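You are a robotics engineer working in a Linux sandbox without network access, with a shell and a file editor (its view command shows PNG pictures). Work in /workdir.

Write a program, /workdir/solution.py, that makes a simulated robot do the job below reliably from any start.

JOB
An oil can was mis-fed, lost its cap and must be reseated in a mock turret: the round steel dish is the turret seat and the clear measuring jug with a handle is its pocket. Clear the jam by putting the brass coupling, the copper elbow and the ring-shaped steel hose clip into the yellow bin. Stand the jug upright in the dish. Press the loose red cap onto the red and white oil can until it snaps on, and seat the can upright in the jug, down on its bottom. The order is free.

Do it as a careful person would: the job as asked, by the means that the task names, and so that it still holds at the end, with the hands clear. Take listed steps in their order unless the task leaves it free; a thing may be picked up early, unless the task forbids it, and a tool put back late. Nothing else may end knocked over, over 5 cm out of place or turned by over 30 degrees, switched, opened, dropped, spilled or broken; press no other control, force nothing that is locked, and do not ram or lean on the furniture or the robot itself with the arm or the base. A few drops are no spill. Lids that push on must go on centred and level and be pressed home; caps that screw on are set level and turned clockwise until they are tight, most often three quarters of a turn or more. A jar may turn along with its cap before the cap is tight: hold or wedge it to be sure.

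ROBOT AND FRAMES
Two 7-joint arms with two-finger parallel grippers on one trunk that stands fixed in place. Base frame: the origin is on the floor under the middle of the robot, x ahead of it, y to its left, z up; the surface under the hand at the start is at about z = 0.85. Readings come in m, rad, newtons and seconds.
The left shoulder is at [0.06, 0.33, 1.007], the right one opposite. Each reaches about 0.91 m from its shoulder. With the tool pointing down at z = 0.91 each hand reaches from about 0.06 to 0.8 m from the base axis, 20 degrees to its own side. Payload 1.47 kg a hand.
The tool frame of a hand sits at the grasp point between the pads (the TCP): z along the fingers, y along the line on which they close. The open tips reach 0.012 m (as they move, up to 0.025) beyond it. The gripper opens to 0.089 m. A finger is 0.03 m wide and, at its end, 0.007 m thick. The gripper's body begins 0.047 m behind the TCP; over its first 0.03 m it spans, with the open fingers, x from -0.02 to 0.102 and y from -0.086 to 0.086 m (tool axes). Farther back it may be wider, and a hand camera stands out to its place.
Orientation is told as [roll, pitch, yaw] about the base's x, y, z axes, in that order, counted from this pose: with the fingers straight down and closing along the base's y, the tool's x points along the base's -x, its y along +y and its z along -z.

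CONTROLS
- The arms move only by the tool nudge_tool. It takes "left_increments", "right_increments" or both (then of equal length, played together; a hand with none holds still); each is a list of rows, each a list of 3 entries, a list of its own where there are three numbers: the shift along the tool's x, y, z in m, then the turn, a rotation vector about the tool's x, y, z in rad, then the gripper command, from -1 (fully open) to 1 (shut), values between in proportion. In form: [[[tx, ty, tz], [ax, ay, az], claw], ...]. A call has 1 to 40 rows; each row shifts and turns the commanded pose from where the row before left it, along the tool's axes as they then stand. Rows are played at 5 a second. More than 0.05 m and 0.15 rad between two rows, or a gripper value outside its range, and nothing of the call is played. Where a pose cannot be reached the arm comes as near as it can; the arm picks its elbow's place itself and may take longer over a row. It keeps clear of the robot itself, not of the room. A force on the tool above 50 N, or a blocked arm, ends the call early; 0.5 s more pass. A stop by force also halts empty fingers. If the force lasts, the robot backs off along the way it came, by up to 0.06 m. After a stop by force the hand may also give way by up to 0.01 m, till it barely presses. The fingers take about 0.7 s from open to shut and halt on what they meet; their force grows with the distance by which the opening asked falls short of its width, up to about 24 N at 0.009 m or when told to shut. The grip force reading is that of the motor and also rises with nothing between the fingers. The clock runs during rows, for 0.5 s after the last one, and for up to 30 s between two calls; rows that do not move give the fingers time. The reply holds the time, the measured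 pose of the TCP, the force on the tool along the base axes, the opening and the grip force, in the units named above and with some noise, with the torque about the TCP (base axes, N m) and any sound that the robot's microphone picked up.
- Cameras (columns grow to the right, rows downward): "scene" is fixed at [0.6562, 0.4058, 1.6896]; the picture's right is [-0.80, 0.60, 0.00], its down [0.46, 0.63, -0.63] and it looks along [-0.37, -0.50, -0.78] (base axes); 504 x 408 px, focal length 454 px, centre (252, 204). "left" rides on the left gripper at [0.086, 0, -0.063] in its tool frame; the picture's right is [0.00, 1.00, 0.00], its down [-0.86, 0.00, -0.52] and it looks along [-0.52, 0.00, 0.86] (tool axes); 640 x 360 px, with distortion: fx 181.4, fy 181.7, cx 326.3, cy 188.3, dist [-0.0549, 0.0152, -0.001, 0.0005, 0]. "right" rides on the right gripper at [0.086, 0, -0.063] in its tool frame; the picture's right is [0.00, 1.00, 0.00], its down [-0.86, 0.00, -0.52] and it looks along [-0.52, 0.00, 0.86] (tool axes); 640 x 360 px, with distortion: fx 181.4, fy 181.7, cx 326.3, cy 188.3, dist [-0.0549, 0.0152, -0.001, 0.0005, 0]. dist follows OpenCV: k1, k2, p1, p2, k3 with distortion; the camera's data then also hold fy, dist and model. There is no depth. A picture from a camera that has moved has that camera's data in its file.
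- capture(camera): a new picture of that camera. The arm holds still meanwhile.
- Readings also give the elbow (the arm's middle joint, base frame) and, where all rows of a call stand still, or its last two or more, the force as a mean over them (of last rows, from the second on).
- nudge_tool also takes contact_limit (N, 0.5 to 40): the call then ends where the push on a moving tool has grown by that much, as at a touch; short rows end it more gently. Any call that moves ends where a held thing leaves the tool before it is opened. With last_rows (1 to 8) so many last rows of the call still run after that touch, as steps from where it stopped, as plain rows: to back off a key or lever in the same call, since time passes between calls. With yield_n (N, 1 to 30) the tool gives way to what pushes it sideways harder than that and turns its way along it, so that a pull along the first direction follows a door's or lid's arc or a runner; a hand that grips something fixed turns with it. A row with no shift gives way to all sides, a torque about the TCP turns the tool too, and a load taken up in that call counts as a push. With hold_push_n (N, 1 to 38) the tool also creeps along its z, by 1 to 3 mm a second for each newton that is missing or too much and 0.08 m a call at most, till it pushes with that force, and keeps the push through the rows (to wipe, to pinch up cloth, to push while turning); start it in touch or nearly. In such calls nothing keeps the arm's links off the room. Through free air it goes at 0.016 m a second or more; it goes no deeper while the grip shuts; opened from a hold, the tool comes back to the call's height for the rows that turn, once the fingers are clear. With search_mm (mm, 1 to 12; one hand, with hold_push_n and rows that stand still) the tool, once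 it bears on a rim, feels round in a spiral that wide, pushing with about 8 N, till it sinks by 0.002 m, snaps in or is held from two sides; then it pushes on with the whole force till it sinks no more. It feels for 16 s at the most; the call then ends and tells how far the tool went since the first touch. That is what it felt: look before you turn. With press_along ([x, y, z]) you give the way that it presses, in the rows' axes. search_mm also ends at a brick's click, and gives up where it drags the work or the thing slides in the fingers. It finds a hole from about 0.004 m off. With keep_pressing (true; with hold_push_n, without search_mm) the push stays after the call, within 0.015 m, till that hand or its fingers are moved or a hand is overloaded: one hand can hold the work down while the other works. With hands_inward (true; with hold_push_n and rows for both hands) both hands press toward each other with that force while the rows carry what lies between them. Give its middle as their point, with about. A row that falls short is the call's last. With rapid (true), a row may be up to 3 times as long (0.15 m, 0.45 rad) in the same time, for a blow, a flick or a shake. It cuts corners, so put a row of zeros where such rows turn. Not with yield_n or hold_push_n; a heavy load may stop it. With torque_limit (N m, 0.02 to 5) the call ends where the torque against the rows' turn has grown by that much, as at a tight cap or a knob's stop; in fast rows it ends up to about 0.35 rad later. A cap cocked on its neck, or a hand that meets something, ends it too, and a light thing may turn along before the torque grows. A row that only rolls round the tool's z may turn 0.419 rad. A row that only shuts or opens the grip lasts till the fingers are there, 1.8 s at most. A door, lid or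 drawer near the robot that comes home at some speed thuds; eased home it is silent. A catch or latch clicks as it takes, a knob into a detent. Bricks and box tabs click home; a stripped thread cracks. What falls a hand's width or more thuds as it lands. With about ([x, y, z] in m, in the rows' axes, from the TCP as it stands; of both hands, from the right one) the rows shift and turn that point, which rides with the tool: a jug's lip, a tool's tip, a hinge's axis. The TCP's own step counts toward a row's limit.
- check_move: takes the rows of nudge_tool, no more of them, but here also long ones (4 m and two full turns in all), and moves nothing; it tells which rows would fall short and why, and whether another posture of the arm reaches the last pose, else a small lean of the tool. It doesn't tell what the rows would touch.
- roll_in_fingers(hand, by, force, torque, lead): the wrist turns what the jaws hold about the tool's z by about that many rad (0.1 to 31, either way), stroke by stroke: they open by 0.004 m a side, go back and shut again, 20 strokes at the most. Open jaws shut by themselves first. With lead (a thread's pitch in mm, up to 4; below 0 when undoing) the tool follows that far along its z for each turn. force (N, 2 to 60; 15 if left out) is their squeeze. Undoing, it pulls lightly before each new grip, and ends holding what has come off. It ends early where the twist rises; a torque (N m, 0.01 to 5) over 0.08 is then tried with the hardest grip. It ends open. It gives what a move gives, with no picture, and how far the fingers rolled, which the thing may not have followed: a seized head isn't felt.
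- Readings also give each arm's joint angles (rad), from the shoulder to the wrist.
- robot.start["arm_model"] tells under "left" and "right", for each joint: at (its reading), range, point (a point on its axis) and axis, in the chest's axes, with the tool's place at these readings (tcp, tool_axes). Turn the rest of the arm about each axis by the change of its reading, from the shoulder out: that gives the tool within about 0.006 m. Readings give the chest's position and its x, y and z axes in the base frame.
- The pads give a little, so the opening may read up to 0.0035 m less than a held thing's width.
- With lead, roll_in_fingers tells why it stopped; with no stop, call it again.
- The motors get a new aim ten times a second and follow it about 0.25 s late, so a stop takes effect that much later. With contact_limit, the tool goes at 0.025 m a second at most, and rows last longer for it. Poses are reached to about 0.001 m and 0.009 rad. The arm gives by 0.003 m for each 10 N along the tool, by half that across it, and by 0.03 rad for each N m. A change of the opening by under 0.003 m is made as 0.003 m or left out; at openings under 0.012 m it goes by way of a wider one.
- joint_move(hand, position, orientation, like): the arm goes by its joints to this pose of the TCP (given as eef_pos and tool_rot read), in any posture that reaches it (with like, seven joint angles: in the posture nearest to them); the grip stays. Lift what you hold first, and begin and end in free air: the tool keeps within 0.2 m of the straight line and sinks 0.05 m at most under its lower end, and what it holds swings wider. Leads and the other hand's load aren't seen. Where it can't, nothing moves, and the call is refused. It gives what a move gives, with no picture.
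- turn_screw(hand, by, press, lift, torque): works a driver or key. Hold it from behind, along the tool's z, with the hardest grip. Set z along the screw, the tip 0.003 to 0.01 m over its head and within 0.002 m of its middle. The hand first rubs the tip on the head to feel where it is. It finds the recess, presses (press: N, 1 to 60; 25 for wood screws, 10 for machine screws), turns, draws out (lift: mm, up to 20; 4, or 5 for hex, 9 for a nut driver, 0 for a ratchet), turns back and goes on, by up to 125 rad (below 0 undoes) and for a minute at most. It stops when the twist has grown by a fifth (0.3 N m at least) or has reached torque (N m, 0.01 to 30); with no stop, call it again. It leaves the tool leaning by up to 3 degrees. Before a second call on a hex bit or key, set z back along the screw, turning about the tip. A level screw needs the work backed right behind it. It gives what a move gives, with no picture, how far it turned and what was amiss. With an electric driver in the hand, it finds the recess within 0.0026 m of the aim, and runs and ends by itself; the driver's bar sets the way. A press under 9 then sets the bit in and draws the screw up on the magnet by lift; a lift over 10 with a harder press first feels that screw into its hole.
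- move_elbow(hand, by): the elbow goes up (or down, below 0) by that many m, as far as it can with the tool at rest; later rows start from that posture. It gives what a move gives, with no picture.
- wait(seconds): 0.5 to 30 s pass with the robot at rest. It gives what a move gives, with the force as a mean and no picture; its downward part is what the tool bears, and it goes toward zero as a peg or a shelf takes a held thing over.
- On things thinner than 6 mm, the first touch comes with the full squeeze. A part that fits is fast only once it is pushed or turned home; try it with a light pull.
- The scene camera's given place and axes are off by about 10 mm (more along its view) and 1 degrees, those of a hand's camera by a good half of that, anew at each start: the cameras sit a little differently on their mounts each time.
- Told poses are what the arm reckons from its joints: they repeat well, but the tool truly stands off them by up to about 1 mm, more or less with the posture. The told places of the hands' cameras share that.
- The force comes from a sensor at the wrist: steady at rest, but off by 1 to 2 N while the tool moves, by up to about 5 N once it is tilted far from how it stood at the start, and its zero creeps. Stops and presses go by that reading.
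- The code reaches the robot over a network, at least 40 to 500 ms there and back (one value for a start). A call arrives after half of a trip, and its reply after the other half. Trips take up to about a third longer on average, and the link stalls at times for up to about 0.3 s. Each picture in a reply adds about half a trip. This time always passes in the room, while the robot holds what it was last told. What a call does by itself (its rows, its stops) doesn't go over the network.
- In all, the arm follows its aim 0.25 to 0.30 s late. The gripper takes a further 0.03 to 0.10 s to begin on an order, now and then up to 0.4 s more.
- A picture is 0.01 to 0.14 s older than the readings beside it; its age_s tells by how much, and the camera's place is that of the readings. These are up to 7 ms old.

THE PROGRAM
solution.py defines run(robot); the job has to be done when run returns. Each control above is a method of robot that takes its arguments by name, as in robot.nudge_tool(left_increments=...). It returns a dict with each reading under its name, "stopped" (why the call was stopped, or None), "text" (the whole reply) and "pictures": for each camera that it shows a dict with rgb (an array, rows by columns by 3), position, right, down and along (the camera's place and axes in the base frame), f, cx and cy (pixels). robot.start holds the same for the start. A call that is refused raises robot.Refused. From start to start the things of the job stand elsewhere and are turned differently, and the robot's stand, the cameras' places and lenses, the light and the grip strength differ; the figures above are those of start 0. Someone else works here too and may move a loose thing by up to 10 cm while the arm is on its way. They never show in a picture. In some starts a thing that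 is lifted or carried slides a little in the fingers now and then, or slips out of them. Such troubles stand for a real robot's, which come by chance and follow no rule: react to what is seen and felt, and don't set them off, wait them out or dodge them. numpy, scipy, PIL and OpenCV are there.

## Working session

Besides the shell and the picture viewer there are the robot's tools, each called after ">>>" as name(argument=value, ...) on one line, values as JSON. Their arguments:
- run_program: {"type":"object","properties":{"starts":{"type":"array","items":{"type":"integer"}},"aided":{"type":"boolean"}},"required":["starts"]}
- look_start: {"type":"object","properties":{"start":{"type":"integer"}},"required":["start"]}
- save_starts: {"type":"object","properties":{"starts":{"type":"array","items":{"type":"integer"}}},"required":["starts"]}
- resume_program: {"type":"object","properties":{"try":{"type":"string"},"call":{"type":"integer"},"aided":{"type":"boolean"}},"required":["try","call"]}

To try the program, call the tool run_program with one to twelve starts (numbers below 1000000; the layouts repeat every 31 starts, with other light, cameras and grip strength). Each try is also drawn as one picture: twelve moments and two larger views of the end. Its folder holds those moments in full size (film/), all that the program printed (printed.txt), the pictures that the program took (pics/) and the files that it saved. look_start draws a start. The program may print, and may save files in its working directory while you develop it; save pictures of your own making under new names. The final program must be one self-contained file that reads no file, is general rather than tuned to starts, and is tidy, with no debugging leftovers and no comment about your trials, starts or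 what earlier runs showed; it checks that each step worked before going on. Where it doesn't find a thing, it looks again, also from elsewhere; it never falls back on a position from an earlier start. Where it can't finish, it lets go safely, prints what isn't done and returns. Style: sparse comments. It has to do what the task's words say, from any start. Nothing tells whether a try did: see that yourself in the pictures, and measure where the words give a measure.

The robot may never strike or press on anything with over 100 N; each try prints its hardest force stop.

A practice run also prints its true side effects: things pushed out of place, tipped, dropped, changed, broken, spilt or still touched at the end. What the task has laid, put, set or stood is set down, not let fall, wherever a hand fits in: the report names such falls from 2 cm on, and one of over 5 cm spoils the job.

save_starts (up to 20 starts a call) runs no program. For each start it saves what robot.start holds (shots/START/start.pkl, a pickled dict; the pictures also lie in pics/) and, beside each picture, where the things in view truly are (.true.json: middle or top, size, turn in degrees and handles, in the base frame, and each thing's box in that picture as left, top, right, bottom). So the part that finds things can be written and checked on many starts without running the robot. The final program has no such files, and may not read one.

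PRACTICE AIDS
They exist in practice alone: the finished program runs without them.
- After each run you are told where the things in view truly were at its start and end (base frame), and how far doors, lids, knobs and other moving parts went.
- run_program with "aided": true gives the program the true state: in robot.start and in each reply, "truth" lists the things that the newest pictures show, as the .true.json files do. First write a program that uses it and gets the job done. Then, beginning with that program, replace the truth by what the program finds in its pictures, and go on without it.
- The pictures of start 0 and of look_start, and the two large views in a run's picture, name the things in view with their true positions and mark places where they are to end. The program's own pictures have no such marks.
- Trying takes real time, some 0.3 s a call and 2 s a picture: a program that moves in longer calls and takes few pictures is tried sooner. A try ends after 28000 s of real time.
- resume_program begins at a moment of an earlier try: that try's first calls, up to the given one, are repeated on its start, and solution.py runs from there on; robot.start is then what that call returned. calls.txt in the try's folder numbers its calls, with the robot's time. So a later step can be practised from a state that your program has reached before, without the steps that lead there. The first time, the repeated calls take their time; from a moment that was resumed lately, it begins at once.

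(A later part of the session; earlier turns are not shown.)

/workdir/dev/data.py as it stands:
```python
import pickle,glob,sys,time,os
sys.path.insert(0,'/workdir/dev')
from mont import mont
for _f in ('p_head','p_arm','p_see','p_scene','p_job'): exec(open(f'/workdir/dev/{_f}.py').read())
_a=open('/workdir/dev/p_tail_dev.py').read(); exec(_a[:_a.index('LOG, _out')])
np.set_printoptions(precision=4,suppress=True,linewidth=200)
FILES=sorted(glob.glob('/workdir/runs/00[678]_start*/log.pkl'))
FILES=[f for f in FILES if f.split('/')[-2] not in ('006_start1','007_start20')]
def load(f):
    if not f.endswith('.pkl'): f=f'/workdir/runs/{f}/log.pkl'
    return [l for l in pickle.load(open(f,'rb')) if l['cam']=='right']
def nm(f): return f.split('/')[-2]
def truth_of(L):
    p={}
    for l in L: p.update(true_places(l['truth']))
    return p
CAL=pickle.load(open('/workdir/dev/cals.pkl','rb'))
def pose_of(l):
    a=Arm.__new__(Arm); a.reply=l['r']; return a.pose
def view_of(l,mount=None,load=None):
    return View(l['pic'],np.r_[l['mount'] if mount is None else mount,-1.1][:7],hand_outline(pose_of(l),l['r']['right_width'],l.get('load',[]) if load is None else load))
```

```bash
cd /workdir/dev; cat p_see.py
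```

```text
# ---------------------------------------------------------------- seeing

# Hue, its spread and the least saturation.
COLOURS = {"red": (-2, 10, 0.25), "copper": (22, 8, 0.2), "brass": (56, 11, 0.15), "yellow": (46, 8, 0.5)}
DIRECTED = ("edge", "line")


def circle(radius):
    return radius * np.exp(2j * np.pi * np.arange(int(12000 * radius)) / int(12000 * radius))


def path(*corners):
    """A line through corners given in mm. Points of a plane are complex numbers."""
    return np.concatenate([np.linspace(a, b, int(2 * abs(b - a)) + 1, endpoint=False)
                           for a, b in zip(corners, corners[1:])]) / 1000


def direction(line):
    return np.exp(1j * np.angle(np.gradient(line)))


def patch(colour, z, line, margin):
    """A coloured shape with an anticlockwise outline."""
    inward = 1j * margin * direction(line)
    return [(colour, z, np.concatenate([line + inward, line + 2.5 * inward]), 1.0), (colour, z, line - inward, -1.0)]


ELBOW_OUTLINE = path(36.5 - 12.5j, 36.5 + 12.5j, 12.5 + 12.5j, 12.5 + 36.5j, -12.5 + 36.5j,
                     -11 + 8j, -6 - 2j, -2 - 6j, 8 - 11j, 36.5 - 12.5j)
COUPLING_OUTLINE = path(26 - 14.5j, 26 + 14.5j, 10 + 14.5j, 9 + 11j, -9 + 11j, -10 + 14.5j, -26 + 14.5j,
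                        -26 - 14.5j, -10 - 14.5j, -9 - 11j, 9 - 11j, 10 - 14.5j, 26 - 14.5j)
CLIP_STRIP = path(-18 - 6j, 18 - 6j, 22, 18 + 6j, -18 + 6j, -22, -18 - 6j)
BIN_END, BIN_SIDE = path(-70j, 70j), path(-112, 112)
JUG_LIP = circle(JUG_RIM) * (1 + 0.2 * np.exp(-(np.angle(-circle(JUG_RIM)) / 0.3) ** 2))
HANDLE_BAR = 0.65 * circle(0.012).real + 1j * circle(0.012).imag

# What a thing looks like, as level lines: what shows there, height, line, weight.
SHAPES = {
    "cap": patch("red", 0.032, circle(CAN_RADIUS + 0.002), 0.009),
    "bottle": patch("red", 0.13, circle(0.034), 0.011),
    "dish": [("edge", DISH_TOP, circle(DISH_RIM), 1), ("edge", 0.013, circle(0.0635), 1)],
    "bin": [*[(kind, z, BIN_SIDE + side * half, weight) for side in (-1j, 1j) for kind, z, half, weight in (
                ("edge", BIN_TOP, BIN_WIDTH, 0.5), ("edge", 0.002, 0.0705, 0.5),
                ("yellow", BIN_TOP, 0.068, 0.7), ("yellow", BIN_TOP, 0.08, -0.3))],
            ("edge", BIN_TOP, BIN_END - BIN_LENGTH, 0.5), ("edge", BIN_TOP, BIN_END + BIN_LENGTH, -0.4),
            ("edge", BIN_FRONT, BIN_END + BIN_LENGTH, 0.5), ("edge", BIN_FRONT, BIN_END - BIN_LENGTH, -0.2),
            ("yellow", BIN_TOP, BIN_END - 0.11, 0.5), ("yellow", BIN_TOP, BIN_END - 0.123, -0.3),
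            ("yellow", BIN_FRONT, BIN_END + 0.11, 0.5), ("yellow", BIN_FRONT, BIN_END + 0.123, -0.3)],
    "jug": [("edge", JUG_TOP, JUG_LIP, 1.5), ("edge", 0.001, circle(JUG_BASE), 1),
            ("edge", 0.133, path(62 + 10.5j, 92 + 10.5j, 99 + 4j, 99 - 4j, 92 - 10.5j, 62 - 10.5j), 0.4),
            *[("edge", z, middle + size * HANDLE_BAR, 0.2)
              for z, middle, size in ((0.03, 0.0935, 0.85), (0.06, 0.094, 1), (0.09, 0.096, 1.05))]],
    "can": [("edge", 0.126, circle(0.032), 1.2), ("edge", 0.15, circle(0.013), 0.4), ("edge", 0.16, circle(0.008), 0.5),
            *[("edge", z, circle(0.0335), 0.4) for z in (0.003, 0.06, 0.1)]],
    "beaker": [("edge", 0.097, circle(0.0345), 1), ("edge", 0.003, circle(0.033), 0.4)],
    "clip": [("line", 0.001, circle(0.0203), 1.2), ("line", 0.006, circle(0.0203), 1.2), ("edge", 0.001, circle(0.0235), 0.5),
             ("contrast", 0.008, path(28.5 - 12j, 28.5 + 12j), 1), ("contrast", 0.008, circle(0.04), -2.5),
             ("contrast", 0.008, circle(0.0203), 1)],
    "standing clip": [("line", 0.034, CLIP_STRIP, 1), *[("line", 0.022, path(x - 6j, x + 6j), 0.2) for x in (-20.5, 20.5)],
                      ("contrast", 0.034, CLIP_STRIP, 1.7), ("contrast", 0.007, CLIP_STRIP, 1),
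                      ("contrast", 0.007, 0.018 + circle(0.005), 1.5), ("contrast", 0.022, circle(0.045), -1.5)],
    "elbow": [("edge", 0.0125, ELBOW_OUTLINE, 1), *patch("copper", 0.0125, ELBOW_OUTLINE, 0.004)],
    "coupling": [("edge", 0.019, COUPLING_OUTLINE, 1), *patch("brass", 0.019, COUPLING_OUTLINE, 0.004)],
    "standing coupling": [("edge", 0.047, circle(0.0145), 0.6), ("edge", 0.047, circle(0.008), 0.4),
                          ("brass", 0.047, circle(0.011), 1), ("brass", 0.047, circle(0.024), -1)],
}
# The turns tried first, in degrees, and the finer ones added to the best.
TURNS = {"bin": (range(0, 360, 6), [*range(-4, 5), *range(176, 185)]), "jug": ([0], range(0, 360, 4)),
         "clip": ([0], range(0, 360, 10)), "elbow": (range(0, 360, 15), range(-14, 15, 2)),
         "coupling": (range(0, 180, 15), range(-14, 15, 2)), "standing clip": (range(0, 360, 15), range(-14, 15, 2))}


def evened(vectors, noise):
    """Makes faint and strong features count alike, down to so many times the picture's noise."""
    energy = abs(vectors) ** 2
    vectors = vectors / np.sqrt(cv2.GaussianBlur(energy, (0, 0), 3) + noise * np.median(energy) + 1e-6)
    return np.stack([vectors.real, vectors.imag], -1).astype(np.float32)


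class View:
    """A picture of the hand camera. The mount is the error in its told place and axes, and how far colours bleed."""

    def __init__(self, picture, mount, hidden):
        self.picture, self.hidden = picture, hidden
        self.told = Rotation.from_matrix(np.array([picture[axis] for axis in ("right", "down", "along")]).T)
        rgb = picture["rgb"].astype(np.float32)
        top = rgb.max(-1)
        grey = rgb[(rgb.min(-1) > 0.65 * top) & (top > 50) & (top < 235)]
        rgb = cv2.GaussianBlur(rgb / np.median(grey / grey.mean(1, keepdims=True), 0), (0, 0), 0.7)
        hue, saturation, self.brightness = cv2.split(cv2.cvtColor(rgb, cv2.COLOR_RGB2HSV))
        self.redness = rgb[..., 0] - rgb[..., 1]
        self.fields = {name: np.exp(-(((hue - middle + 180) % 360 - 180) / spread) ** 4)
                       * np.clip((saturation - least) / 0.15, 0, 1) * np.clip(self.brightness / 20 - 1, 0, 1) * 2 - 1
                       for name, (middle, spread, least) in COLOURS.items()}
        down, right = np.gradient(rgb.mean(-1))
        (bend_down, skew), bend_right = np.gradient(down), np.gradient(right, axis=1)
        bend = (bend_right - bend_down + 2j * skew) * np.sign(bend_right + bend_down)
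        self.fields["edge"] = evened(right + 1j * down, 2)
        self.fields["line"] = evened(np.sqrt(bend * abs(bend)), 4)
        self.fields["contrast"] = np.hypot(down, right) / (np.hypot(down, right) + 0.03 * rgb.mean(-1) + 0.3)
        self.remount(mount)
        self.mask()

    def remount(self, mount):
        self.position = self.picture["position"] + self.told.apply(mount[:3])
        self.axes = (self.told * Rotation.from_rotvec(mount[3:6])).as_matrix()
        self.bleed = mount[6]

    def project(self, points):
        x, y, z = np.moveaxis((points - self.position.astype(points.dtype)) @ self.axes.astype(points.dtype), -1, 0)
        x, y = np.clip(x / np.maximum(z, 1e-3), -3, 3), np.clip(y / np.maximum(z, 1e-3), -3, 3)
        k1, k2, p1, p2 = map(float, self.picture["dist"][:4])
        r2 = x * x + y * y
        radial = 1 + k1 * r2 + k2 * r2 * r2 + 2 * p1 * y + 2 * p2 * x
        return np.stack([(x * radial + p2 * r2) * self.picture["f"] + self.picture["cx"],
                         (y * radial + p1 * r2) * self.picture["fy"] + self.picture["cy"]], -1)

    def mask(self):
        self.clear = np.zeros(self.brightness.shape, np.float32)
        self.clear[3:-3, 3:-3] = 1
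        for points in self.hidden:
            cv2.fillConvexPoly(self.clear, cv2.convexHull(self.project(points).astype(np.int32)), 0)
        self.clear = cv2.erode(self.clear, np.ones((7, 7)))

    def without(self, outlines):
        other = copy(self)
        other.hidden = self.hidden + outlines
        other.mask()
        return other

    def flat(self, kind, points):
        """A field laid out on a level grid, and its weight. Directions come as doubled angles."""
        pixels = self.project(points)
        rays = points - self.position.astype(np.float32)
        weight = cv2.remap(self.clear, pixels, None, cv2.INTER_NEAREST) * rays[..., 2] ** 2 / (rays ** 2).sum(-1)
        values = cv2.remap(self.fields[kind], pixels, None, cv2.INTER_LINEAR)
        if kind in DIRECTED:
            along_x, along_y = ((values * change).sum(-1) for change in np.gradient(pixels, axis=(0, 1)))
            values = (along_x + 1j * along_y) ** 2 / (along_x ** 2 + along_y ** 2 + 1e-9) * (values ** 2).sum(-1)
        return values * weight, weight


def fused(views, kind, xs, ys, z):
    points = np.stack(np.broadcast_arrays(xs[:, None], ys, TABLE + z), -1).astype(np.float32)
    values, weights = map(sum, zip(*(view.flat(kind, points) for view in views)))
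    return values / (weights + 0.05 * len(views))


def match(shape, views, centre, reach, cell, turns, lift=0.0):
    """How well the shape fits at each point of a grid, with the best of the turns."""
    half = int(max(abs(line).max() for _, _, line, _ in shape) / cell) + 2
    counts = np.broadcast_to(np.rint(np.divide(reach, cell)).astype(int), 2)
    xs, ys = (middle + cell * np.arange(-count - half, count + half + 1) for middle, count in zip(centre, counts))
    size = fft.next_fast_len(len(xs)), fft.next_fast_len(len(ys))
    spectra = {layer: fft.fft2(gaussian_filter(fused(views, layer[0], xs, ys, layer[1] + lift), 0.8), size)
               for layer in {layer[:2] for layer in shape}}
    scores = []
    for turn in turns:
        total = 0
        for layer, spectrum in spectra.items():
            kernel = np.zeros((2 * half + 1, 2 * half + 1), np.complex64)
            for kind, _, line, weight in (entry for entry in shape if entry[:2] == layer):
                line = line * np.exp(1j * turn) / cell
                cells = np.rint([line.real, line.imag]).astype(int) + half
                np.add.at(kernel, tuple(cells), weight / len(line) * (-direction(line) ** 2 if kind in DIRECTED else 1))
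            total = total + spectrum * fft.fft2(kernel, size).conj()
        scores.append(fft.ifft2(total).real[:2 * counts[0] + 1, :2 * counts[1] + 1])
    places = np.stack(np.broadcast_arrays(xs[half:-half, None], ys[half:-half], np.take(turns, np.argmax(scores, 0))), -1)
    return np.max(scores, 0) / sum(abs(entry[3]) for entry in shape if entry[0] != "contrast"), places


def candidates(name, views, centre, reach, lift, allowed, count=3):
    """The best fits near a point, each as (score, place)."""
    rough, fine = (np.radians(turns) for turns in TURNS.get(name, ([0], [0])))
    cell = 0.002 if name == "bin" else 0.001
    scores, places = match(SHAPES[name], views, centre, reach, 2 * cell, rough, lift)
    scores[~allowed(places)] = -1
    found = []
    while len(found) < count and scores.max() > 0:
        seed = places[np.unravel_index(scores.argmax(), scores.shape)]
        scores[apart(places, seed) < 0.025] = -1
        close_scores, close = match(SHAPES[name], views, seed[:2], 6 * cell, cell, seed[2] + fine, lift)
        best = np.unravel_index(close_scores.argmax(), close_scores.shape)
        weights = np.maximum(close_scores - 0.9 * close_scores[best], 0) + 1e-9
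        middle = np.average(close[..., :2].reshape(-1, 2), 0, weights.ravel())
        found.append((close_scores[best], np.array([*middle, close[best][2]])))
    return found


def hand_outline(pose, opening, load):
    """Convex pieces of the hand and its load, which hide what is behind them."""
    tip, inner = tip_depth(opening), opening / 2
    pieces = [block((-0.021, 0.021), (-0.055, 0.055), (-0.045, -0.05), 0.02), load]
    for side in (-1, 1):
        link = block((-0.014, 0.014), (inner + 0.002, inner + 0.011), (tip - 0.042, tip - 0.06), 0.02)
        pieces += [block((-0.015, 0.015), (side * inner, side * (inner + 0.008)), (tip, tip - 0.06), 0.03),
                   np.vstack([link, link + [0, 0.03, -0.033]]) * [1, side, 1]]
    return [piece @ axes_of(pose).T + pose[:3] for piece in pieces if len(piece)]


CAP_SURFACE = np.vstack([ring(CAN_RADIUS, 0, 72)] + [
    ring(CAN_RADIUS + 0.0045 * (np.cos(t) - 1), CAP_HEIGHT + 0.0045 * (np.sin(t) - 1), 72) for t in np.linspace(0, np.pi / 2, 5)])
COMPASS = unit(np.radians(np.arange(0, 360, 10)))


def cap_extents(view, base):
    """How far the cap should reach in the picture, in each direction of the compass."""
    return (view.project(CAP_SURFACE + base) @ COMPASS.T).max(0) + view.bleed


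def cap_edges(view, base, reach, in_hand):
    """How far it does reach, and in which directions that is plain to see."""
    pixels = view.project(CAP_SURFACE + base)
    expected = pixels[(pixels @ COMPASS.T).argmax(0)]
    steps = np.arange(-reach, reach + 0.01, 0.25)
    redness = map_coordinates(view.redness, (expected + steps[:, None, None] * COMPASS).T[::-1], order=1)
    falls = redness[:, :-4] - redness[:, 4:]
    weights = np.maximum(falls - 0.6 * falls.max(1, keepdims=True), 0) + 1e-9
    edges = expected + (weights @ steps[2:-2] / weights.sum(1))[:, None] * COMPASS
    # In the hand its top is seen too flatly to look red. Elsewhere, dark fingers may hide a part.
    plain = COMPASS[:, 1] < 0.3 if in_hand else map_coordinates(view.brightness, (edges + 3 * COMPASS).T[::-1], order=1) > 45
    inside = ((edges > 8) & (edges < np.array(view.redness.shape[::-1]) - 8)).all(1)
    return (edges * COMPASS).sum(1), (falls.max(1) > 5) & plain & inside


def fit_outlines(guess, spread, sightings, in_hand=False):
    """Fits unknowns to the cap's outline; sightings(unknowns) gives pairs of a view and the cap's base.

    Returns them with the number of edge points that agree.
    """
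    unknowns = guess = np.array(guess, float)
    for reach in (14, 10, 6, 4, 4):
        edges = [cap_edges(view, base, reach, in_hand) for view, base in sightings(unknowns)]

        def misfit(values):
            errors = [(cap_extents(*pair) - extents)[plain] for pair, (extents, plain) in zip(sightings(values), edges)]
            return np.concatenate([(values - guess) / spread, *errors])
        result = least_squares(misfit, unknowns, loss="cauchy", f_scale=reach / 12, x_scale=spread)
        unknowns = result.x
    return unknowns, int((np.abs(result.fun[len(guess):]) < 0.8).sum())


def fit_cap(view, base, free=3, in_hand=False):
    """Where the cap's base is. Only so many of x, y and z are free."""
    def whole(values):
        return np.concatenate([values, base[free:]])
    values, agreeing = fit_outlines(base[:free], np.full(free, 0.01), lambda values: [(view, whole(values))], in_hand)
    return whole(values), agreeing


def fit_mount(groups):
    """The camera's mount, from groups of views in each of which the cap stood at one place."""
    def sightings(unknowns):
        for (views, _), place in zip(groups, unknowns[7:].reshape(-1, 2)):
            for view in views:
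                view.remount(unknowns)
                yield view, np.array([*place, TABLE])
    places = np.concatenate([place[:2] for _, place in groups])
    spread = np.array([0.02] * 3 + [0.03] * 3 + [1.0] + [0.05] * len(places))
    unknowns, agreeing = fit_outlines([0, 0, 0, 0, 0, 0, -1, *places], spread, lambda values: list(sightings(values)))
    return unknowns[:7], agreeing
```

```bash
cd /workdir/dev; cat p_scene.py
```

```text
# ---------------------------------------------------------------- where things are

PARTS = ("clip", "elbow", "coupling")
BENCH, BENCH_REACH = (0.53, -0.17), (0.32, 0.55)
JAM_REACH = 0.36
# The least score of a thing that is in plain view. A survey takes them in this order.
LEAST = {"dish": 0.65, "bin": 0.4, "cap": 0.55, "can": 0.5, "jug": 0.45, "bottle": 0.5, "beaker": 0.7,
         "elbow": 0.42, "coupling": 0.36, "clip": 0.62, "standing coupling": 0.36, "standing clip": 1.8}
# How a part may come to rest when it falls.
ON_END = {"clip": "standing clip", "coupling": "standing coupling"}
FOOTPRINTS = {"cap": 0.045, "can": 0.065, "jug": 0.06, "bottle": 0.045, "beaker": 0.045}


class Places(dict):
    def __missing__(self, name):
        raise Setback(f"the {name} has to be found again")


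class Scene:
    def __init__(self):
        self.mount = np.zeros(7)
        self.places, self.forms, self.doubts, self.handled = Places(), {}, [], set()
        self.wanted = [name for name in LEAST if name not in ON_END.values()]
        self.red_tops = np.array([[0, 0, TABLE + 0.01]])

    @property
    def capped(self):
        return "can" not in self.wanted

    @property
    def jam(self):
        """The parts that lie in the dish."""
        return [name for name in PARTS if name in self.places and self.in_dish(self.places[name])]

    def in_dish(self, places, within=DISH_BASE):
        return apart(places, self.places.get("dish", [np.inf, 0])) < within

    def in_bin(self, places, margin=0.0):
        place = self.places.get("bin", np.array([9.0, 0, 0]))
        local = np.abs((places[..., :2] - place[:2]) @ unit(place[2] + np.array([0, np.pi / 2])).T)
        return (local < np.array([BIN_LENGTH, BIN_WIDTH]) + margin).all(-1)

    def vacant(self, places):
        clear = [apart(places, self.places[name]) > size for name, size in FOOTPRINTS.items() if name in self.places]
        return np.all([~self.in_bin(places), *clear], 0)

    def support(self, name, place):
        """How high above the table a thing stands at that place."""
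        height = DISH_FLOOR if name != "dish" and self.in_dish(place) else 0.0
        if name == "cap" and self.capped:
            return height + CAN_SHOULDER + (JUG_FLOOR if height else 0)
        return height

    def base(self, name):
        return placed([0, 0, 0], self.places[name], self.support(name, self.places[name]))

    def tops(self, name):
        return turned(tops_of(self.forms.get(name, name)), self.places[name][2]) + self.base(name)

    def obstacles(self, without=()):
        return Obstacles(np.vstack([self.red_tops] + [self.tops(name) for name in self.places if name not in without]))

    def outline(self, name):
        tops = self.tops(name)
        return np.vstack([tops, tops * [1, 1, 0] + [0, 0, TABLE]])

    def find(self, name, views, centre, reach, allowed, least):
        """The fits of a thing on the table or in the dish whose score is at least that share of a plain one."""
        def on_table(places):
            return allowed(places) & ((name == "dish") | ~self.in_dish(places))
        dish, fits = self.places.get("dish"), []
        room = self.jam in ([], ["clip"]) if name == "clip" else name in (*PARTS, "jug", "cap")
        for form in [name, ON_END[name]] if name in self.handled and name in ON_END else [name]:
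            # The outline of another thing could pass for a part on end.
            others = [self.outline(other) for other in self.places if other != name and form != name]
            found = candidates(form, [view.without(others) for view in views], centre, reach, self.support(name, [0, 0]), on_table)
            if room and dish is not None and apart(dish, centre) < np.max(reach) + DISH_BASE:
                found += candidates(form, views, dish[:2], DISH_BASE, self.support(name, dish), self.in_dish, 2)
            fits += [SimpleNamespace(score=score / LEAST[form], place=place, form=form) for score, place in found]
        return [fit for fit in fits if fit.score > least]

    def settle(self, name, fit):
        self.places[name], self.forms[name] = fit.place, fit.form

    def take_stock(self, views, names=None):
        """Finds everything anew. A place that has led to nothing before counts for less."""
        self.places.clear()
        for name in names or self.wanted:
            def free(places):
                return self.vacant(places) & (self.in_dish(places, JAM_REACH) | (name not in PARTS))

            def trust(fit):
                return fit.score * 0.6 ** sum(other == name and apart(place, fit.place) < 0.025 for other, place in self.doubts)
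            fits = self.find(name, views, BENCH, BENCH_REACH, free, 0.6)
            if fits:
                self.settle(name, max(fits, key=trust))
        xs, ys = (np.arange(middle - 0.15 - reach, middle + 0.15 + reach, 0.008) for middle, reach in zip(BENCH, BENCH_REACH))
        rows, columns = np.nonzero(fused(views, "red", xs, ys, BIN_TOP - 0.01) > 0.3)
        tops = np.column_stack([xs[rows], ys[columns], np.full(len(rows), TABLE + BIN_TOP)])
        self.red_tops = np.vstack([self.red_tops[:1], tops[~self.in_bin(tops, 0.01)]])

    def spot(self, name, view):
        """The best fit of a thing in one picture, near where it was; None if it does not show."""
        def free(places):
            return self.vacant(places) if name in PARTS else ~self.in_bin(places) | (name == "bin")
        fits = self.find(name, [view], self.places[name][:2], 0.13, free, 1.0)
        return max(fits, key=lambda fit: fit.score, default=None)

    def update(self, name, view):
        """Takes a thing's place from the picture, and with it the dish and the parts beside it.

        Returns how far it has moved, or None if it is not seen.
        """
        old = self.places[name]
        beside = [other for other in ("dish", *PARTS) if other in self.places and other != name
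                  and name in (*PARTS, "jug", "dish") and apart(self.places[other], old) < DISH_RIM + 0.01]
        for other in beside:
            if fit := self.spot(other, view):
                self.settle(other, fit)
        fit = self.spot(name, view)
        if fit is None:
            return None
        self.settle(name, fit)
        place = self.places[name]
        if name == "jug" and apart(place, old) < 0.006:
            place[2] = old[2]
        if name == "cap":
            base, agreeing = fit_cap(view, self.base(name), 2)
            if agreeing > 12:
                place[:2] = base[:2]
        return apart(place, old)

    def doubt(self, name):
        self.doubts.append((name, self.places[name]))

    def new_in_bin(self, before, after):
        """How many square mm of the bin's floor show detail in one picture that they did not show in an earlier one."""
        xs, ys = (middle + np.arange(-0.14, 0.14, 0.001) for middle in self.places["bin"][:2])
        old, new = (fused([view], "contrast", xs, ys, 0.01) for view in (before, after))
        floor = self.in_bin(np.stack(np.meshgrid(xs, ys, indexing="ij"), -1), -0.008)
        return (new > cv2.dilate(old, np.ones((5, 5))) + 0.1)[floor].sum()
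```

```bash
cd /workdir/dev; cat p_job.py
```

```text
# ---------------------------------------------------------------- the job

# x, y, heading and pitch in degrees.
SURVEY = [(0.42, -0.40, 130, 0), (0.42, -0.12, 175, 0), (0.42, 0.10, 180, 0), (0.42, 0.10, 90, 0),
          (0.55, -0.10, 10, 20), (0.60, -0.36, 0, 20), (0.48, -0.36, -90, 10)]
PITCHES = np.radians([0, 12, 24, 36, 48])
HEADINGS = np.radians(np.arange(0, 360, 15))
MOVED = 0.012
TALLEST = 0.18
TRIES = 9

# Grips in a part's own frame: middle, direction of closing, width of the part, opening before, cost.
GRIPS = {
    "coupling": [((0, 0), np.pi / 2, 0.031, 0.041, 0), ((0, 0), 0, 0.052, 0.064, 0.5)],
    "elbow": [((0.030, 0), np.pi / 2, 0.025, 0.035, 0), ((0, 0.030), 0, 0.025, 0.035, 0),
              ((0.012, 0.006), 0, 0.048, 0.061, 0.3), ((0.006, 0.012), np.pi / 2, 0.048, 0.061, 0.3)],
    "clip": [*[((0, 0), angle, 0.041, 0.056, 0) for angle in np.radians([75, 90, 105])],
             *[(0.005 * unit(angle), angle, 0.049, 0.064, 0.4) for angle in np.radians(range(-60, 61, 15))],
             *[(0.0164 * unit(angle), angle, 0.008, 0.026, 0.6) for angle in np.radians(range(60, 301, 15))]],
    "standing coupling": [((0, 0), angle, 0.029, 0.043, 0) for angle in np.radians(range(0, 180, 30))],
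    "standing clip": [((0, 0), np.pi / 2, 0.012, 0.034, 0), ((0.003, 0), 0, 0.045, 0.064, 0.5)],
}


class Job:
    def __init__(self, robot):
        self.arm = Arm(robot)
        self.scene = Scene()
        self.held = self.sought = self.chosen = self.bin_view = None
        self.surveys = 0
        self.slots, self.failed = [], []

    # ---- getting about

    def choose(self, options, without, rise=0.1, room=0.025):
        """The best of (pose, opening, cost, ...): in reach, clear of things, and little turning."""
        obstacles = self.scene.obstacles(without)
        best, best_cost = None, np.inf
        for option in sorted(options, key=lambda option: option[2]):
            pose, opening, cost = option[:3]
            twist = abs(pose[3] - bearing(pose))
            cost += abs(pose[4]) + 0.03 * abs(pose[3] - self.arm.aim[3]) + 4 * max(twist - 2.4, 0)
            cost += 0.8 * sum(apart(pose, other) < 0.015 and np.abs(pose - other)[3:].max() < 0.3 for other in self.failed)
            if cost > best_cost or twist > 2.8 or not (within_reach(pose) and within_reach(pose + rise * UP)):
                continue
            gap = obstacles.gap(pose, np.vstack([finger_points(opening), self.arm.load]), 0.008)
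            cost += (8 if self.held else 3) * (1 - gap) ** 2
            gap = obstacles.gap(pose, body_points(opening), room)
            cost += 5 * (1 - gap) ** 2 + 30 * max(0.25 - gap, 0)
            if cost < best_cost:
                best, best_cost = option, cost
        if best is None:
            raise Setback("it is out of reach")
        self.chosen = best[0]
        return best

    def holds(self, name):
        return self.held is not None and self.held.name == name

    def missing(self, *names):
        return [name for name in names if name not in self.scene.places and not self.holds(name)]

    @property
    def ground(self):
        """The height over which the hand and its load keep, wherever they go."""
        if self.missing("bin", "jug", "cap" if self.scene.capped else "can"):
            return TALLEST
        return DISH_TOP if self.holds("jug") else 0.085

    def travel(self, goal):
        start, step = self.arm.aim, 0.03 if self.held else 0.045
        if apart(goal, start) < 0.012 and np.abs(goal[3:] - start[3:]).max() < 0.15:
            return self.arm.go(goal, step=step)
        self.arm.raise_elbow()
        ground = max(self.ground, CAN_TOP if not self.held and apart(goal, start) > 0.12 else 0)
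        self.arm.go(*self.scene.obstacles().route(start, goal, self.arm.points, ground), step=step)

    def raised(self, pose):
        """The pose, lifted as far as it takes to stand over everything."""
        least = self.scene.obstacles().safe_heights([pose], self.arm.points, self.ground)[0]
        return pose + max(least - pose[2], 0) * UP

    def rise(self):
        goal = self.raised(self.arm.aim)
        if goal[2] > self.arm.aim[2]:
            self.arm.move(goal, step=0.025)

    def look(self):
        """The hand and its load are masked, but not the clear jug; so is the can, whose top looks like the clip."""
        hidden = hand_outline(self.arm.pose, self.arm.opening, [] if self.holds("jug") else self.arm.load)
        if self.sought == "clip" and "can" in self.scene.places:
            hidden.append(self.scene.outline("can"))
        return View(self.arm.call("capture", camera="right")["pictures"]["right"], self.scene.mount, hidden)

    def overlook(self, name, pose):
        """A pose turned like the given one from which the camera looks almost straight down on a thing."""
        tops = self.scene.tops(name)
        top = np.array([*self.scene.places[name][:2], tops[:, 2].max()])
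        slant = np.clip(pose[4], 0.2, 0.45)
        for distance in np.arange(0.11 + apart(tops, top).max(), 0.4, 0.03):
            offset = axes_of(pose) @ (CAMERA + distance * np.array([-np.sin(slant), 0, np.cos(slant)]))
            over = np.array([*(top - offset), *pose[3:]])
            if self.raised(over)[2] < over[2] + 0.03:
                break
        choices = [self.raised(pose + share * (over - pose)) for share in (1, 0.5, 0)]
        return next(filter(within_reach, choices), choices[-1])

    def approach(self, name, plan, hover=None):
        """Goes to where a thing can be seen from, until it is where it was thought to be, and plans from there."""
        self.sought, missed = name, False
        for _ in range(5):
            pose, opening = plan()[:2]
            if not self.held:
                self.arm.set_opening(opening)
            if missed:
                pose = pose - np.copysign(0.9, pose[3] - bearing(pose)) * np.eye(6)[3]
            self.travel(self.raised(pose + hover * UP) if hover and not missed else self.overlook(name, pose))
            moved = self.scene.update(name, self.look())
            if moved is None and missed:
                break
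            if moved is not None and moved < MOVED:
                return plan()
            missed = moved is None
        self.scene.doubt(name)
        del self.scene.places[name]
        raise Setback(f"the {name} is not where it was seen")

    # ---- looking round

    def survey(self):
        """Looks over the bench, from somewhere else each time."""
        self.sought = None
        self.arm.set_opening(0.02)
        shift, turn = 0.04 * min(self.surveys, 1) * unit(2.4 * self.surveys), -15 * (self.surveys % 3)
        self.surveys += 1
        views = []
        for x, y, heading, pitch in SURVEY:
            pose = hand_pose((x + shift[0], y + shift[1], TABLE + 0.3), np.radians(heading + turn), np.radians(pitch))
            if self.arm.move(self.arm.aim + max(pose[2] - self.arm.aim[2], 0) * UP, pose):
                self.arm.aim = self.arm.pose
                views.append(self.look())
        if not views:
            raise Setback("the hand could not look round")
        return views

    def calibrate(self, groups):
        """Fits the camera's mount to pictures of the cap, and reads the survey again with it."""
        mount, agreeing = fit_mount(groups)
        views = [view for group, _ in groups for view in group]
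        if agreeing > 10 * len(views):
            self.scene.mount = mount
        for view in views:
            view.remount(self.scene.mount)
            view.mask()
        if agreeing <= 10 * len(views):
            raise Setback("the pictures of the cap do not agree")

    def get_bearings(self):
        self.arm.park_left()
        self.arm.raise_elbow(np.inf)
        views = self.survey()
        self.scene.take_stock(views, ["cap"])
        self.need("cap", again=False)
        groups = [(list(views), self.scene.places["cap"])]
        self.calibrate(groups)
        self.scene.take_stock(views)
        self.need("cap", again=False)
        for count in range(4):
            base = self.scene.base("cap")
            self.travel(self.overlook("cap", hand_pose(base, bearing(base) + (-1) ** (count + 1) * np.pi / 2)))
            view = self.look()
            moved = self.scene.update("cap", view)
            if moved is None:
                raise Setback("the cap is not where it was seen")
            if moved > 0.02:
                groups.append(([], self.scene.places["cap"]))
            groups[-1][0].append(view)
            if count and moved <= 0.02:
                break
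        self.calibrate(groups)
        cap = self.scene.places["cap"]
        self.scene.take_stock(views)
        self.scene.places["cap"] = cap

    def need(self, *names, again=True):
        """Looks round again unless all of them are in the hand or at a known place."""
        missing = self.missing(*names)
        if missing and not again:
            raise Setback(f"the {missing[0]} is nowhere to be seen")
        if missing:
            self.put_back()
            self.scene.take_stock(self.survey())
            self.need(*names, again=False)

    # ---- taking and letting go

    def grasp(self, name, pose, opening, widths):
        self.arm.set_opening(opening)
        self.travel(pose + max(0.06, TABLE + 0.135 - pose[2]) * UP)
        for above in (0.04, 0.0):
            touched = self.arm.feel(pose + above * UP)
            fit = self.scene.spot(name, self.look())
            if fit and apart(fit.place, self.scene.places[name]) > 2 * MOVED:
                self.scene.settle(name, fit)
                raise Setback(f"the {name} has moved")
            if self.arm.pose[2] > pose[2] + 0.004 + (0 if touched else above):
                raise Setback("the fingers did not get all the way down")
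        if touched:
            self.arm.move(self.arm.aim + 0.002 * UP)
        self.arm.grip(0)
        if not widths[0] < self.arm.opening < widths[1]:
            if self.arm.opening < 0.001:
                self.scene.doubt(name)
            self.arm.grip(opening)
            raise Setback("the grip missed")
        self.take(name)

    def take(self, name):
        """Notes that the hand now holds the thing, and how."""
        pose, base, points = self.arm.pose, self.scene.base(name), self.scene.tops(name)
        place = self.scene.places.pop(name)
        if name == "jug":
            handle = block((0.08, 0.102), (-0.012, 0.012), (0.035, JUG_TOP))
            points = base + turned(np.vstack([ring(JUG_BASE, 0), ring(JUG_RIM, 0.1), ring(JUG_RIM, JUG_TOP), handle]), place[2])
        elif name == "cap":
            base = base - [0, 0, CAN_SHOULDER * self.scene.capped]
            points = np.vstack([ring(CAN_RADIUS, z) + base for z in np.linspace(0, points[0, 2] - base[2], 4)])
        else:
            points = points - [0, 0, 0.005]
        self.arm.load = (points - pose[:3]) @ axes_of(pose)
        self.held = SimpleNamespace(name=name, place=place, pose=pose, base=base, width=self.arm.opening)

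    def check_hold(self):
        if self.arm.opening < 0.6 * self.held.width:
            raise Slipped("it slipped out of the fingers")

    def lift(self, empty, weight):
        """Lifts what was gripped a little, and tells whether the hand bears at least that weight."""
        self.arm.go(self.arm.aim + 0.02 * UP, step=0.01)
        return self.arm.weigh() - empty > weight

    def let_go(self, place):
        self.scene.places[self.held.name] = np.array(place)
        self.held, self.arm.load = None, np.zeros((0, 3))

    def release(self, place, room=0.008):
        self.arm.grip(self.held.width + room)
        self.let_go(place)
        self.rise()

    def put_back(self):
        """Sets down what the hand holds where it came from."""
        if self.held:
            self.travel(self.held.pose + 0.05 * UP)
            self.arm.feel(self.held.pose - 0.006 * UP)
            self.release(self.held.place, 0.014)

    def plan_set_down(self, name, height, without, rise):
        """Puts the base of the held thing at that height over the middle of another."""
        centre, held, options = self.scene.base(name) + [0, 0, height], self.held, []
        for turn in HEADINGS:
            point = centre + turned(held.pose[:3] - held.base, turn)
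            options.append((hand_pose(point, held.pose[3] + turn, *held.pose[4:]), held.width + 0.008, -held.pose[4], turn))
        return self.choose(options, without, rise)

    def set_down(self, pose, above, force, too_high):
        """Lowers the held thing until it stands."""
        self.travel(pose + above * UP)
        touched = self.arm.feel(pose - 0.01 * UP, force)
        if self.arm.pose[2] > pose[2] + too_high:
            raise Setback("it met something on the way down")
        return touched

    # ---- the parts

    def plan_part(self, name):
        place, floor, options = self.scene.places[name], self.scene.base(name)[2], []
        for (middle, closing, width, opening, cost), side, pitch in product(GRIPS[self.scene.forms[name]], (-1, 1), PITCHES):
            heading = place[2] + closing + side * np.pi / 2
            # A leaning hand grips with the low corners of its fingertips, which also fit best into the clip.
            tips = placed([*middle, 0], place) + [*0.0135 * pitch * unit(heading), 0]
            tips[2] = floor + (0.0015 if name == "clip" else 0.005) + 0.015 * np.sin(pitch)
            pose = hand_pose(tips, heading, pitch)
            pose[:3] -= tip_depth(width) * axes_of(pose)[:, 2]
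            options.append((pose, opening, cost + (width < 0.01 and pitch < 0.4), width))
        return self.choose(options, [name], rise=0.16)

    def plan_slot(self):
        """A free spot on the bin's floor. The hand leans so that its camera stays over the wall."""
        place, options = self.scene.places["bin"], []
        for along, across, side, skew, pitch in product(
                (0, 0.03, 0.04, 0.05, 0.06), (0.025, 0.038), (-1, 1), np.radians([-30, -15, 0, 15, 30]), np.radians([13, 18])):
            spot = np.array([along, side * across])
            pose = hand_pose(placed([*spot, BIN_FLOOR + 0.01], place), place[2] + side * (np.pi / 2 + skew), pitch)
            pose[:3] -= tip_depth(self.held.width) * axes_of(pose)[:, 2]
            crowding = sum(height * max(1 - apart(spot, taken) / 0.06, 0) for taken, height in self.slots)
            cost = 120 * crowding + np.interp(along, (0, 0.03, 0.05), (2.5, 0.6, 0))
            options.append((pose, self.held.width + 0.008, cost, spot))
        return self.choose(options, [], rise=0.16, room=0.014)

    def bin_has_gained(self):
        """Looks into the bin, from the same pose each time, and tells whether something new lies in it."""
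        base, before = self.scene.base("bin"), self.bin_view
        self.arm.set_opening(0.02)
        self.travel(self.overlook("bin", hand_pose(base, bearing(base))))
        self.bin_view = self.look()
        moved = self.scene.update("bin", self.bin_view) or 0
        return before is not None and moved < MOVED and self.scene.new_in_bin(before, self.bin_view) > 600

    def clear(self, name):
        self.need("bin")
        lost = name in self.scene.handled and self.missing(name)
        if not ((lost or self.bin_view is None) and self.bin_has_gained()):
            self.need(name, "bin")
            self.move_to_bin(name)
        self.scene.places.pop(name, None)
        self.scene.wanted.remove(name)

    def move_to_bin(self, name):
        if not self.held:
            pose, opening, _, width = self.approach(name, lambda: self.plan_part(name))
            self.grasp(name, pose, opening, (max(width - 0.009, 0.001), width + 0.009))
            self.scene.handled.add(name)
        pose, _, _, spot = self.approach("bin", self.plan_slot, hover=0.16)
        self.slots.append((spot, tops_of(self.scene.forms[name])[:, 2].max()))
        self.set_down(pose, 0.135, 2.5, 0.03)
        self.check_hold()
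        self.release([*self.arm.pose[:2], 0])
        self.travel(self.raised(pose + 0.16 * UP))
        if not self.bin_has_gained():
            raise Setback("it does not show in the bin")

    # ---- the jug

    def plan_jug_grip(self):
        place, base, options = self.scene.places["jug"], self.scene.base("jug"), []
        slope = (JUG_RIM - JUG_BASE) / JUG_TOP
        for around, side, pitch in product(np.radians([-120, -105, -90, -75, -60, 60, 75, 90, 105, 120]), (-1, 1), PITCHES):
            point = base + [*(JUG_RIM - 0.002) * unit(place[2] + around), JUG_TOP - 0.008]
            pose = hand_pose(point, place[2] + around + side * np.pi / 2, pitch, side * slope)
            options.append((pose, 0.04, 0.3 * abs(abs(around) - np.pi / 2)))
        return self.choose(options, ["jug"])

    def jug_stands(self):
        return "jug" in self.scene.places and self.scene.in_dish(self.scene.places["jug"], 0.016)

    def stand_jug(self):
        self.need("jug", "dish")
        if self.scene.jam:
            raise Setback("the dish is not empty")
        if not self.held:
            pose, opening, _ = self.approach("jug", self.plan_jug_grip)
            if self.jug_stands():
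                return
            empty = self.arm.weigh()
            self.grasp("jug", pose, opening, (-1, 0.012))
            if not self.lift(empty, 0.7):
                self.release(self.held.place, 0.034)
                raise Setback("the jug did not come along")
        pose, _, _, turn = self.approach("dish", lambda: self.plan_set_down("dish", DISH_FLOOR, ["dish"], 0.06), hover=0.055)
        if not self.set_down(pose, 0.045, 3, 0.012):
            raise Setback("the jug did not meet the dish's floor")
        self.release([*self.scene.places["dish"][:2], self.held.place[2] + turn], 0.024)
        self.approach("jug", lambda: (self.arm.aim, 0.03))
        if not self.jug_stands():
            raise Setback("the jug does not stand in the dish")

    # ---- the can

    def plan_cap_grip(self):
        goal = self.scene.base("jug" if self.scene.capped else "can") + [0, 0, CAN_TOP + 0.07]
        least = next((pitch for pitch in PITCHES if within_reach(hand_pose(goal, bearing(goal) + 0.4, pitch))), PITCHES[-1])
        options = []
        for heading, pitch in product(HEADINGS, PITCHES[PITCHES >= least]):
            height = tip_depth(2 * CAN_RADIUS) * np.cos(pitch) + 0.015 * np.sin(pitch) + 0.005
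            options.append((hand_pose(self.scene.base("cap") + [0, 0, height], heading, pitch), 0.085, 2 * pitch))
        return self.choose(options, ["cap"])

    def pick_cap(self):
        pose, opening, _ = self.approach("cap", self.plan_cap_grip)
        self.grasp("cap", pose, opening, (0.058, 0.07))

    def measure_cap(self):
        """Sees how the cap sits in the fingers."""
        held, pose = self.held, self.arm.pose
        turn = pose[3] - held.pose[3]
        base, agreeing = fit_cap(self.look(), pose[:3] + turned(held.base - held.pose[:3], turn), in_hand=True)
        if agreeing >= 10:
            held.base = held.pose[:3] + turned(base - pose[:3], -turn)

    def press_cap(self, pose):
        self.arm.heard = ""
        resting = self.arm.weigh()
        if not self.set_down(pose, 0.042, 3, 0.006):
            raise Setback("the cap did not meet the can")
        for _ in range(10):
            if "snap" in self.arm.heard or self.arm.push + resting > 30:
                break
            self.arm.move(self.arm.aim - 0.003 * UP, step=0.0016)
        self.arm.move(self.arm.pose)
        return resting

    def cap_can(self):
        self.need("cap", "can")
        if not self.held:
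            self.pick_cap()

        def plan():
            return self.plan_set_down("can", CAN_SHOULDER, ["can"], 0.07)
        self.approach("can", plan)
        self.measure_cap()
        pose = plan()[0]
        self.travel(pose + 0.042 * UP)
        empty = self.press_cap(pose)
        pressed = self.arm.pose
        if not self.lift(empty, 1.3):
            raise Setback("the cap did not snap on")
        self.arm.feel(pressed, 2)
        self.scene.wanted.remove("can")
        self.scene.places["cap"] = self.scene.places.pop("can")
        self.take("cap")

    def can_is_seated(self):
        self.approach("cap", lambda: (self.arm.aim, self.arm.opening))
        expected = self.scene.base("cap")
        base, _ = fit_cap(self.look(), expected)
        return self.jug_stands() and apart(base, self.scene.places["jug"]) < 0.03 and abs(base[2] - expected[2]) < 0.01

    def seat_can(self):
        self.need("cap", "jug", "dish")
        if not self.jug_stands():
            if not self.holds("jug"):
                self.put_back()
            self.stand_jug()
        if not self.held:
            if self.can_is_seated():
                return
            self.pick_cap()
        pose = self.approach("jug", lambda: self.plan_set_down("jug", JUG_FLOOR, ["jug", "dish"], 0.17))[0]
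        if not self.jug_stands():
            raise Setback("the jug is out of the dish")
        if not self.set_down(pose, 0.16, 4, 0.006):
            raise Setback("the can did not meet the jug's bottom")
        self.check_hold()
        self.release(self.scene.places["jug"], 0.01)
        if not self.can_is_seated():
            raise Setback("the can is not seated")

    # ---- the whole

    def note_slip(self):
        if self.held:
            self.let_go([*self.arm.pose[:2], self.held.place[2]])

    def attempt(self, step, *arguments, tries=TRIES):
        """Tries a step until it works: with another pose each time, and now and then with a new grip or a new survey."""
        for count in range(tries):
            self.chosen = None
            try:
                if count:
                    self.rise()
                if count and (count % 2 == 0 or count % 3 == 0):
                    self.put_back()
                if count and count % 3 == 0:
                    self.scene.places.pop(self.sought, None)
                step(*arguments)
                return True
            except Setback as setback:
                print(" ".join([step.__name__, *arguments]).replace("_", " ") + f": {setback}")
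                if self.chosen is not None:
                    self.failed.append(self.chosen)
                if isinstance(setback, Slipped):
                    self.note_slip()
        return False

    def stand_clear(self):
        self.rise()
        self.put_back()
        self.arm.move(self.arm.aim + max(TABLE + 0.32 - self.arm.aim[2], 0) * UP)

    def finish(self, step, *arguments, tries=TRIES):
        """Does a step, or else lets go and moves clear."""
        done = self.attempt(step, *arguments, tries=tries)
        if not done:
            self.attempt(self.stand_clear, tries=2)
        return done

    def run(self):
        self.finish(self.get_bearings, tries=3)
        for name in PARTS * 2:
            if name in self.scene.wanted:
                self.finish(self.clear, name, tries=6)
        stands = self.finish(self.stand_jug)
        capped = self.finish(self.cap_can)
        seated = stands and capped and self.finish(self.seat_can)
        self.attempt(self.stand_clear, tries=2)
        undone = [f"the {name} is not in the bin" for name in PARTS if name in self.scene.wanted]
        undone += [lack for done, lack in ((stands, "the jug does not stand in the dish"), (capped, "the cap is not on the can"),
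                                           (seated, "the can is not seated in the jug")) if not done]
        print("Not done: " + "; ".join(undone) + "." if undone else "Done.")


def run(robot):
    Job(robot).run()
```

```bash
cd /workdir/dev; cat s13.py; cat p_tail_dev.py; cat p_tail_edge3.py; cat summ.py
```

```text
from data import *
ims=[];lab=[]
for f in sorted(glob.glob(f'/workdir/runs/01[79]_start*/log.pkl')):
    L=load(f); B=[l for l in L if l['tag'].startswith('binlook') or (l['tag']==' bin' and not len(l['load']))]
    V=[view_of(l) for l in B]; s=Scene(); s.places['bin']=truth_of(L[:8])['bin']
    n=[int(s.new_in_bin(a,b)) for a,b in zip(V,V[1:])]; print(nm(f),n)
    for k,x in enumerate(n):
        if 100<x<600:
            xs, ys = (middle + np.arange(-0.14, 0.14, 0.001) for middle in s.places["bin"][:2])
            old, new = (fused([view], "contrast", xs, ys, 0.01) for view in V[k:k+2])
            floor = s.in_bin(np.stack(np.meshgrid(xs, ys, indexing="ij"), -1), -0.008)
            m=(new > cv2.dilate(old, np.ones((5, 5))) + 0.1)&floor
            ims+=[cv2.cvtColor((a*255).astype(np.uint8),cv2.COLOR_GRAY2BGR) for a in (old,new,m)]; lab+=[nm(f),'',x]
mont(ims[:12],3,'m1.png',labels=lab)


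import pickle, builtins, traceback
NAMES = {'steel parts dish': 'dish', 'parts bin': 'bin', 'hose clip': 'clip', 'measuring jug': 'jug', 'penetrating oil can': 'can',
         'lid': 'cap', 'copper elbow': 'elbow', 'fluxed brass coupling': 'coupling', 'lab beaker': 'beaker', 'washing-up liquid': 'bottle'}
def true_places(things):
    out = {}
    bins = [t for t in things if t['name'] == 'parts bin']
    for t in things:
        n = NAMES.get(t['name'])
        if n is None: continue
        if n == 'bin' and (t['centre'][0] > min(b['centre'][0] for b in bins) or 'red' in str(t.get('colour'))): continue
        c, a = np.array(t['centre'][:2]), np.radians(t['yaw'])
        if n == 'jug': c = c - 0.0143 * unit(a)
        if n == 'bin': a -= np.pi / 2
        if n == 'clip': a -= np.pi / 2; c = c - 0.0046 * unit(a)
        if n == 'elbow': c = c + 0.0163 * unit(a - np.pi / 4); a += np.pi / 2
        out[n] = np.array([*c, a])
    return out
LOG, _out, TRUE, CTX = [], [], {}, {}
np.set_printoptions(precision=4, suppress=True, linewidth=200)
def dbg(*a):
    _out.append('%6.1f ' % CTX['arm'].reply['time'] + ' '.join(str(x) for x in a))
def print(*a):
    dbg('PRINT', *a, '|', CTX['arm'].pose, CTX['arm'].opening, CTX['arm'].reply.get('stopped')); builtins.print(*a)
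def _wrap(cls, name, after):
    f = getattr(cls, name)
    def g(self, *a, **k):
        r = f(self, *a, **k); after(self, r, *a, **k); return r
    g.__name__ = name
    setattr(cls, name, g)
def _call(self, r, control, **k):
    if 'truth' in r: TRUE.update(true_places(r['truth']))
    if control == 'capture':
        LOG.append(dict(tag=CTX.get('tag', ''), cam='right', pic=r['pictures']['right'], truth=r.get('truth', []), load=self.load, mount=CTX['scene'].mount,
                        r={k: v for k, v in self.reply.items() if k not in ('pictures', 'truth', 'text')}))
    elif 'contact_limit' in k and r['stopped']: dbg('  touch', np.array(r['right_eef_pos']), r['right_force'])
    elif r.get('stopped'): dbg('  STOP', r['stopped'])
    if r.get('heard'): dbg('  heard', r['heard'], np.array(r['right_eef_pos']), r['right_force'])
_wrap(Arm, 'call', _call)
_wrap(Arm, '__init__', lambda s, r, *a: CTX.update(arm=s))
_wrap(Scene, '__init__', lambda s, r, *a: CTX.update(scene=s))
import os
def _find(self, r, name, views, *a):
    r = [(f.score, f.place, f.form) for f in r]
    e = ''; others = sorted(['%.2f' % f[0] + ('' if f[2] == name else 'S') for f in r])[::-1][1:]; r = max(r, key=lambda f: f[0], default=(0, None, name))
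    if name in TRUE and r[1] is not None:
        d = r[1] - TRUE[name]; e = 'err %.1f %.1f %d' % (d[0] * 1000, d[1] * 1000, np.degrees(wrap(d[2])) if name in TURNS else 0)
    dbg('  find', r[2].replace(' ', '_'), 'n%d' % len(views), 'pic', len(LOG) - 1, '%.2f' % r[0], r[1], e, *others)
    if len(views) == 1: LOG[-1]['tag'] += ' ' + name
_f0 = Scene.find
def _f1(self, name, views, centre, reach, allowed, least):
    r = _f0(self, name, views, centre, reach, allowed, 0); _find(self, r, name, views); return [f for f in r if f.score > least]
Scene.find = _f1
_wrap(Job, 'choose', lambda s, r, *a, **k: dbg('  choose', r[0]))
_wrap(Job, 'calibrate', lambda s, r, *a: dbg('mount', s.scene.mount))
_wrap(Job, 'take', lambda s, r, n: dbg('take', n, s.held.width))
_wrap(Job, 'set_down', lambda s, r, p, *a: dbg('set_down', r, s.arm.pose - p))
_wrap(Job, 'lift', lambda s, r, e, w: dbg('weight %.2f' % (-s.arm.push - e)))
_wrap(Scene, 'new_in_bin', lambda s, r, *a: (dbg('new_in_bin', r), LOG[-1].update(tag='binlook')))
_fit_cap, _fit_mount = fit_cap, fit_mount
def fit_cap(view, base, *a, **k):
    r = _fit_cap(view, base, *a, **k); dbg('  fit_cap', a, k, r[0], (r[0] - base) * 1000, r[1], 'true', TRUE.get('cap')); return r
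def fit_mount(g):
    r = _fit_mount(g); dbg('  fit_mount', [len(v) for v, _ in g], r[1]); return r
_attempt = Job.attempt
def _att(self, step, *a, **k):
    dbg('STEP', step.__name__, *a); return _attempt(self, step, *a, **k)
Job.attempt = _att
_run = run
def run(robot):
    try:
        _run(robot)
    except Exception:
        _out.append(traceback.format_exc()); raise
    finally:
        pickle.dump(LOG, open('log.pkl', 'wb'))
        open('dbg.txt', 'w').write('\n'.join(_out) + '\n')


def stand_up(self, name, rng):
    """Practice only: turns a part on edge and sets it down somewhere free."""
    global PITCHES
    keep, grips = PITCHES, GRIPS[name]
    PITCHES, GRIPS[name] = np.radians([48]), [g for g in grips if g[4] == 0] if name != 'clip' else [(0.005 * unit(a), a, 0.049, 0.064, 0) for a in np.radians([-15, 0, 15])]
    try:
        if not self.held:
            pose, opening, _, width = self.approach(name, lambda: self.plan_part(name))
            self.grasp(name, pose, opening, (width - 0.009, width + 0.009))
    finally:
        PITCHES, GRIPS[name] = keep, grips
    self.travel(self.raised(self.arm.aim + 0.1 * UP))
    options, dish = [], self.scene.places["dish"]
    for _ in range(400):
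        xy = dish[:2] + rng.uniform(0.1, 0.27) * unit(rng.uniform(-1.3, 1.6))
        if not (0.33 < xy[0] < 0.62 and xy[1] > -0.47) or self.scene.in_bin(xy, 0.03): continue
        pose = hand_pose([*xy, 0], rng.uniform(-np.pi, np.pi), np.radians(-42))
        pose[2] = TABLE + 0.004 - (self.arm.load @ axes_of(pose).T)[:, 2].min()
        options.append((pose, self.held.width + 0.01, 0))
    pose = self.choose(options, [], rise=0.18)[0]
    self.travel(pose + 0.06 * UP)
    self.arm.feel(pose - 0.02 * UP, 2)
    centre = (self.arm.load @ axes_of(self.arm.pose).T).mean(0) + self.arm.pose[:3]
    self.arm.grip(self.held.width + 0.012)
    self.let_go([*centre[:2], 0])
    self.arm.move(self.arm.aim + 0.08 * UP, step=0.02)
    self.rise()
    self.arm.move(self.arm.aim + 0.06 * UP)



_clear = Job.clear
def clear(self, name):
    if name in ON_END and name not in CTX:
        self.need(name, "bin")
        if self.bin_view is None: self.bin_has_gained()
        rng = np.random.default_rng(int(abs(self.arm.pose[0]) * 1e7))
        CTX['n' + name] = CTX.get('n' + name, 0) + 1
        if CTX['n' + name] > 1: CTX[name] = 1
        stand_up(self, name, rng)
        CTX[name] = 1
        self.scene.handled.add(name)
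        if rng.uniform() < 0.5: del self.scene.places[name]
        else: self.scene.places[name] += rng.normal(0, 0.03, 3)
        dbg('STOOD', name, self.scene.places.get(name))
    return _clear(self, name)
Job.clear = clear
import sys,glob,re
for f in sorted(glob.glob(f'/workdir/runs/{sys.argv[1]}_start*/dbg.txt')):
    T=open(f).read().splitlines(); w=[]
    low=False
    for i,l in enumerate(T):
        m=re.search(r'find (\w+) n(\d) pic (\d+) ([\d.]+).*err (\S+) (\S+) (\S+)',l)
        if 'PRINT' in l and 'Done' not in l or 'Traceback' in l or 'STOP' in l and 'left the tool' not in l: w.append(l[:170])
        if m and m[2]=='7' and m[1] not in ('bottle',) and max(abs(float(m[5])),abs(float(m[6])))>8: w.append(l[:150])
        m=re.search(r'set_down (\w+) \[\s*(\S+)\s+(\S+)\s+(\S+)',l)
        if m and (m[1]=='False' or float(m[4])>.018): w.append(l[:100])
    print(f.split('/')[-2],T[-1][:20]); [print('   ',x) for x in w]
```

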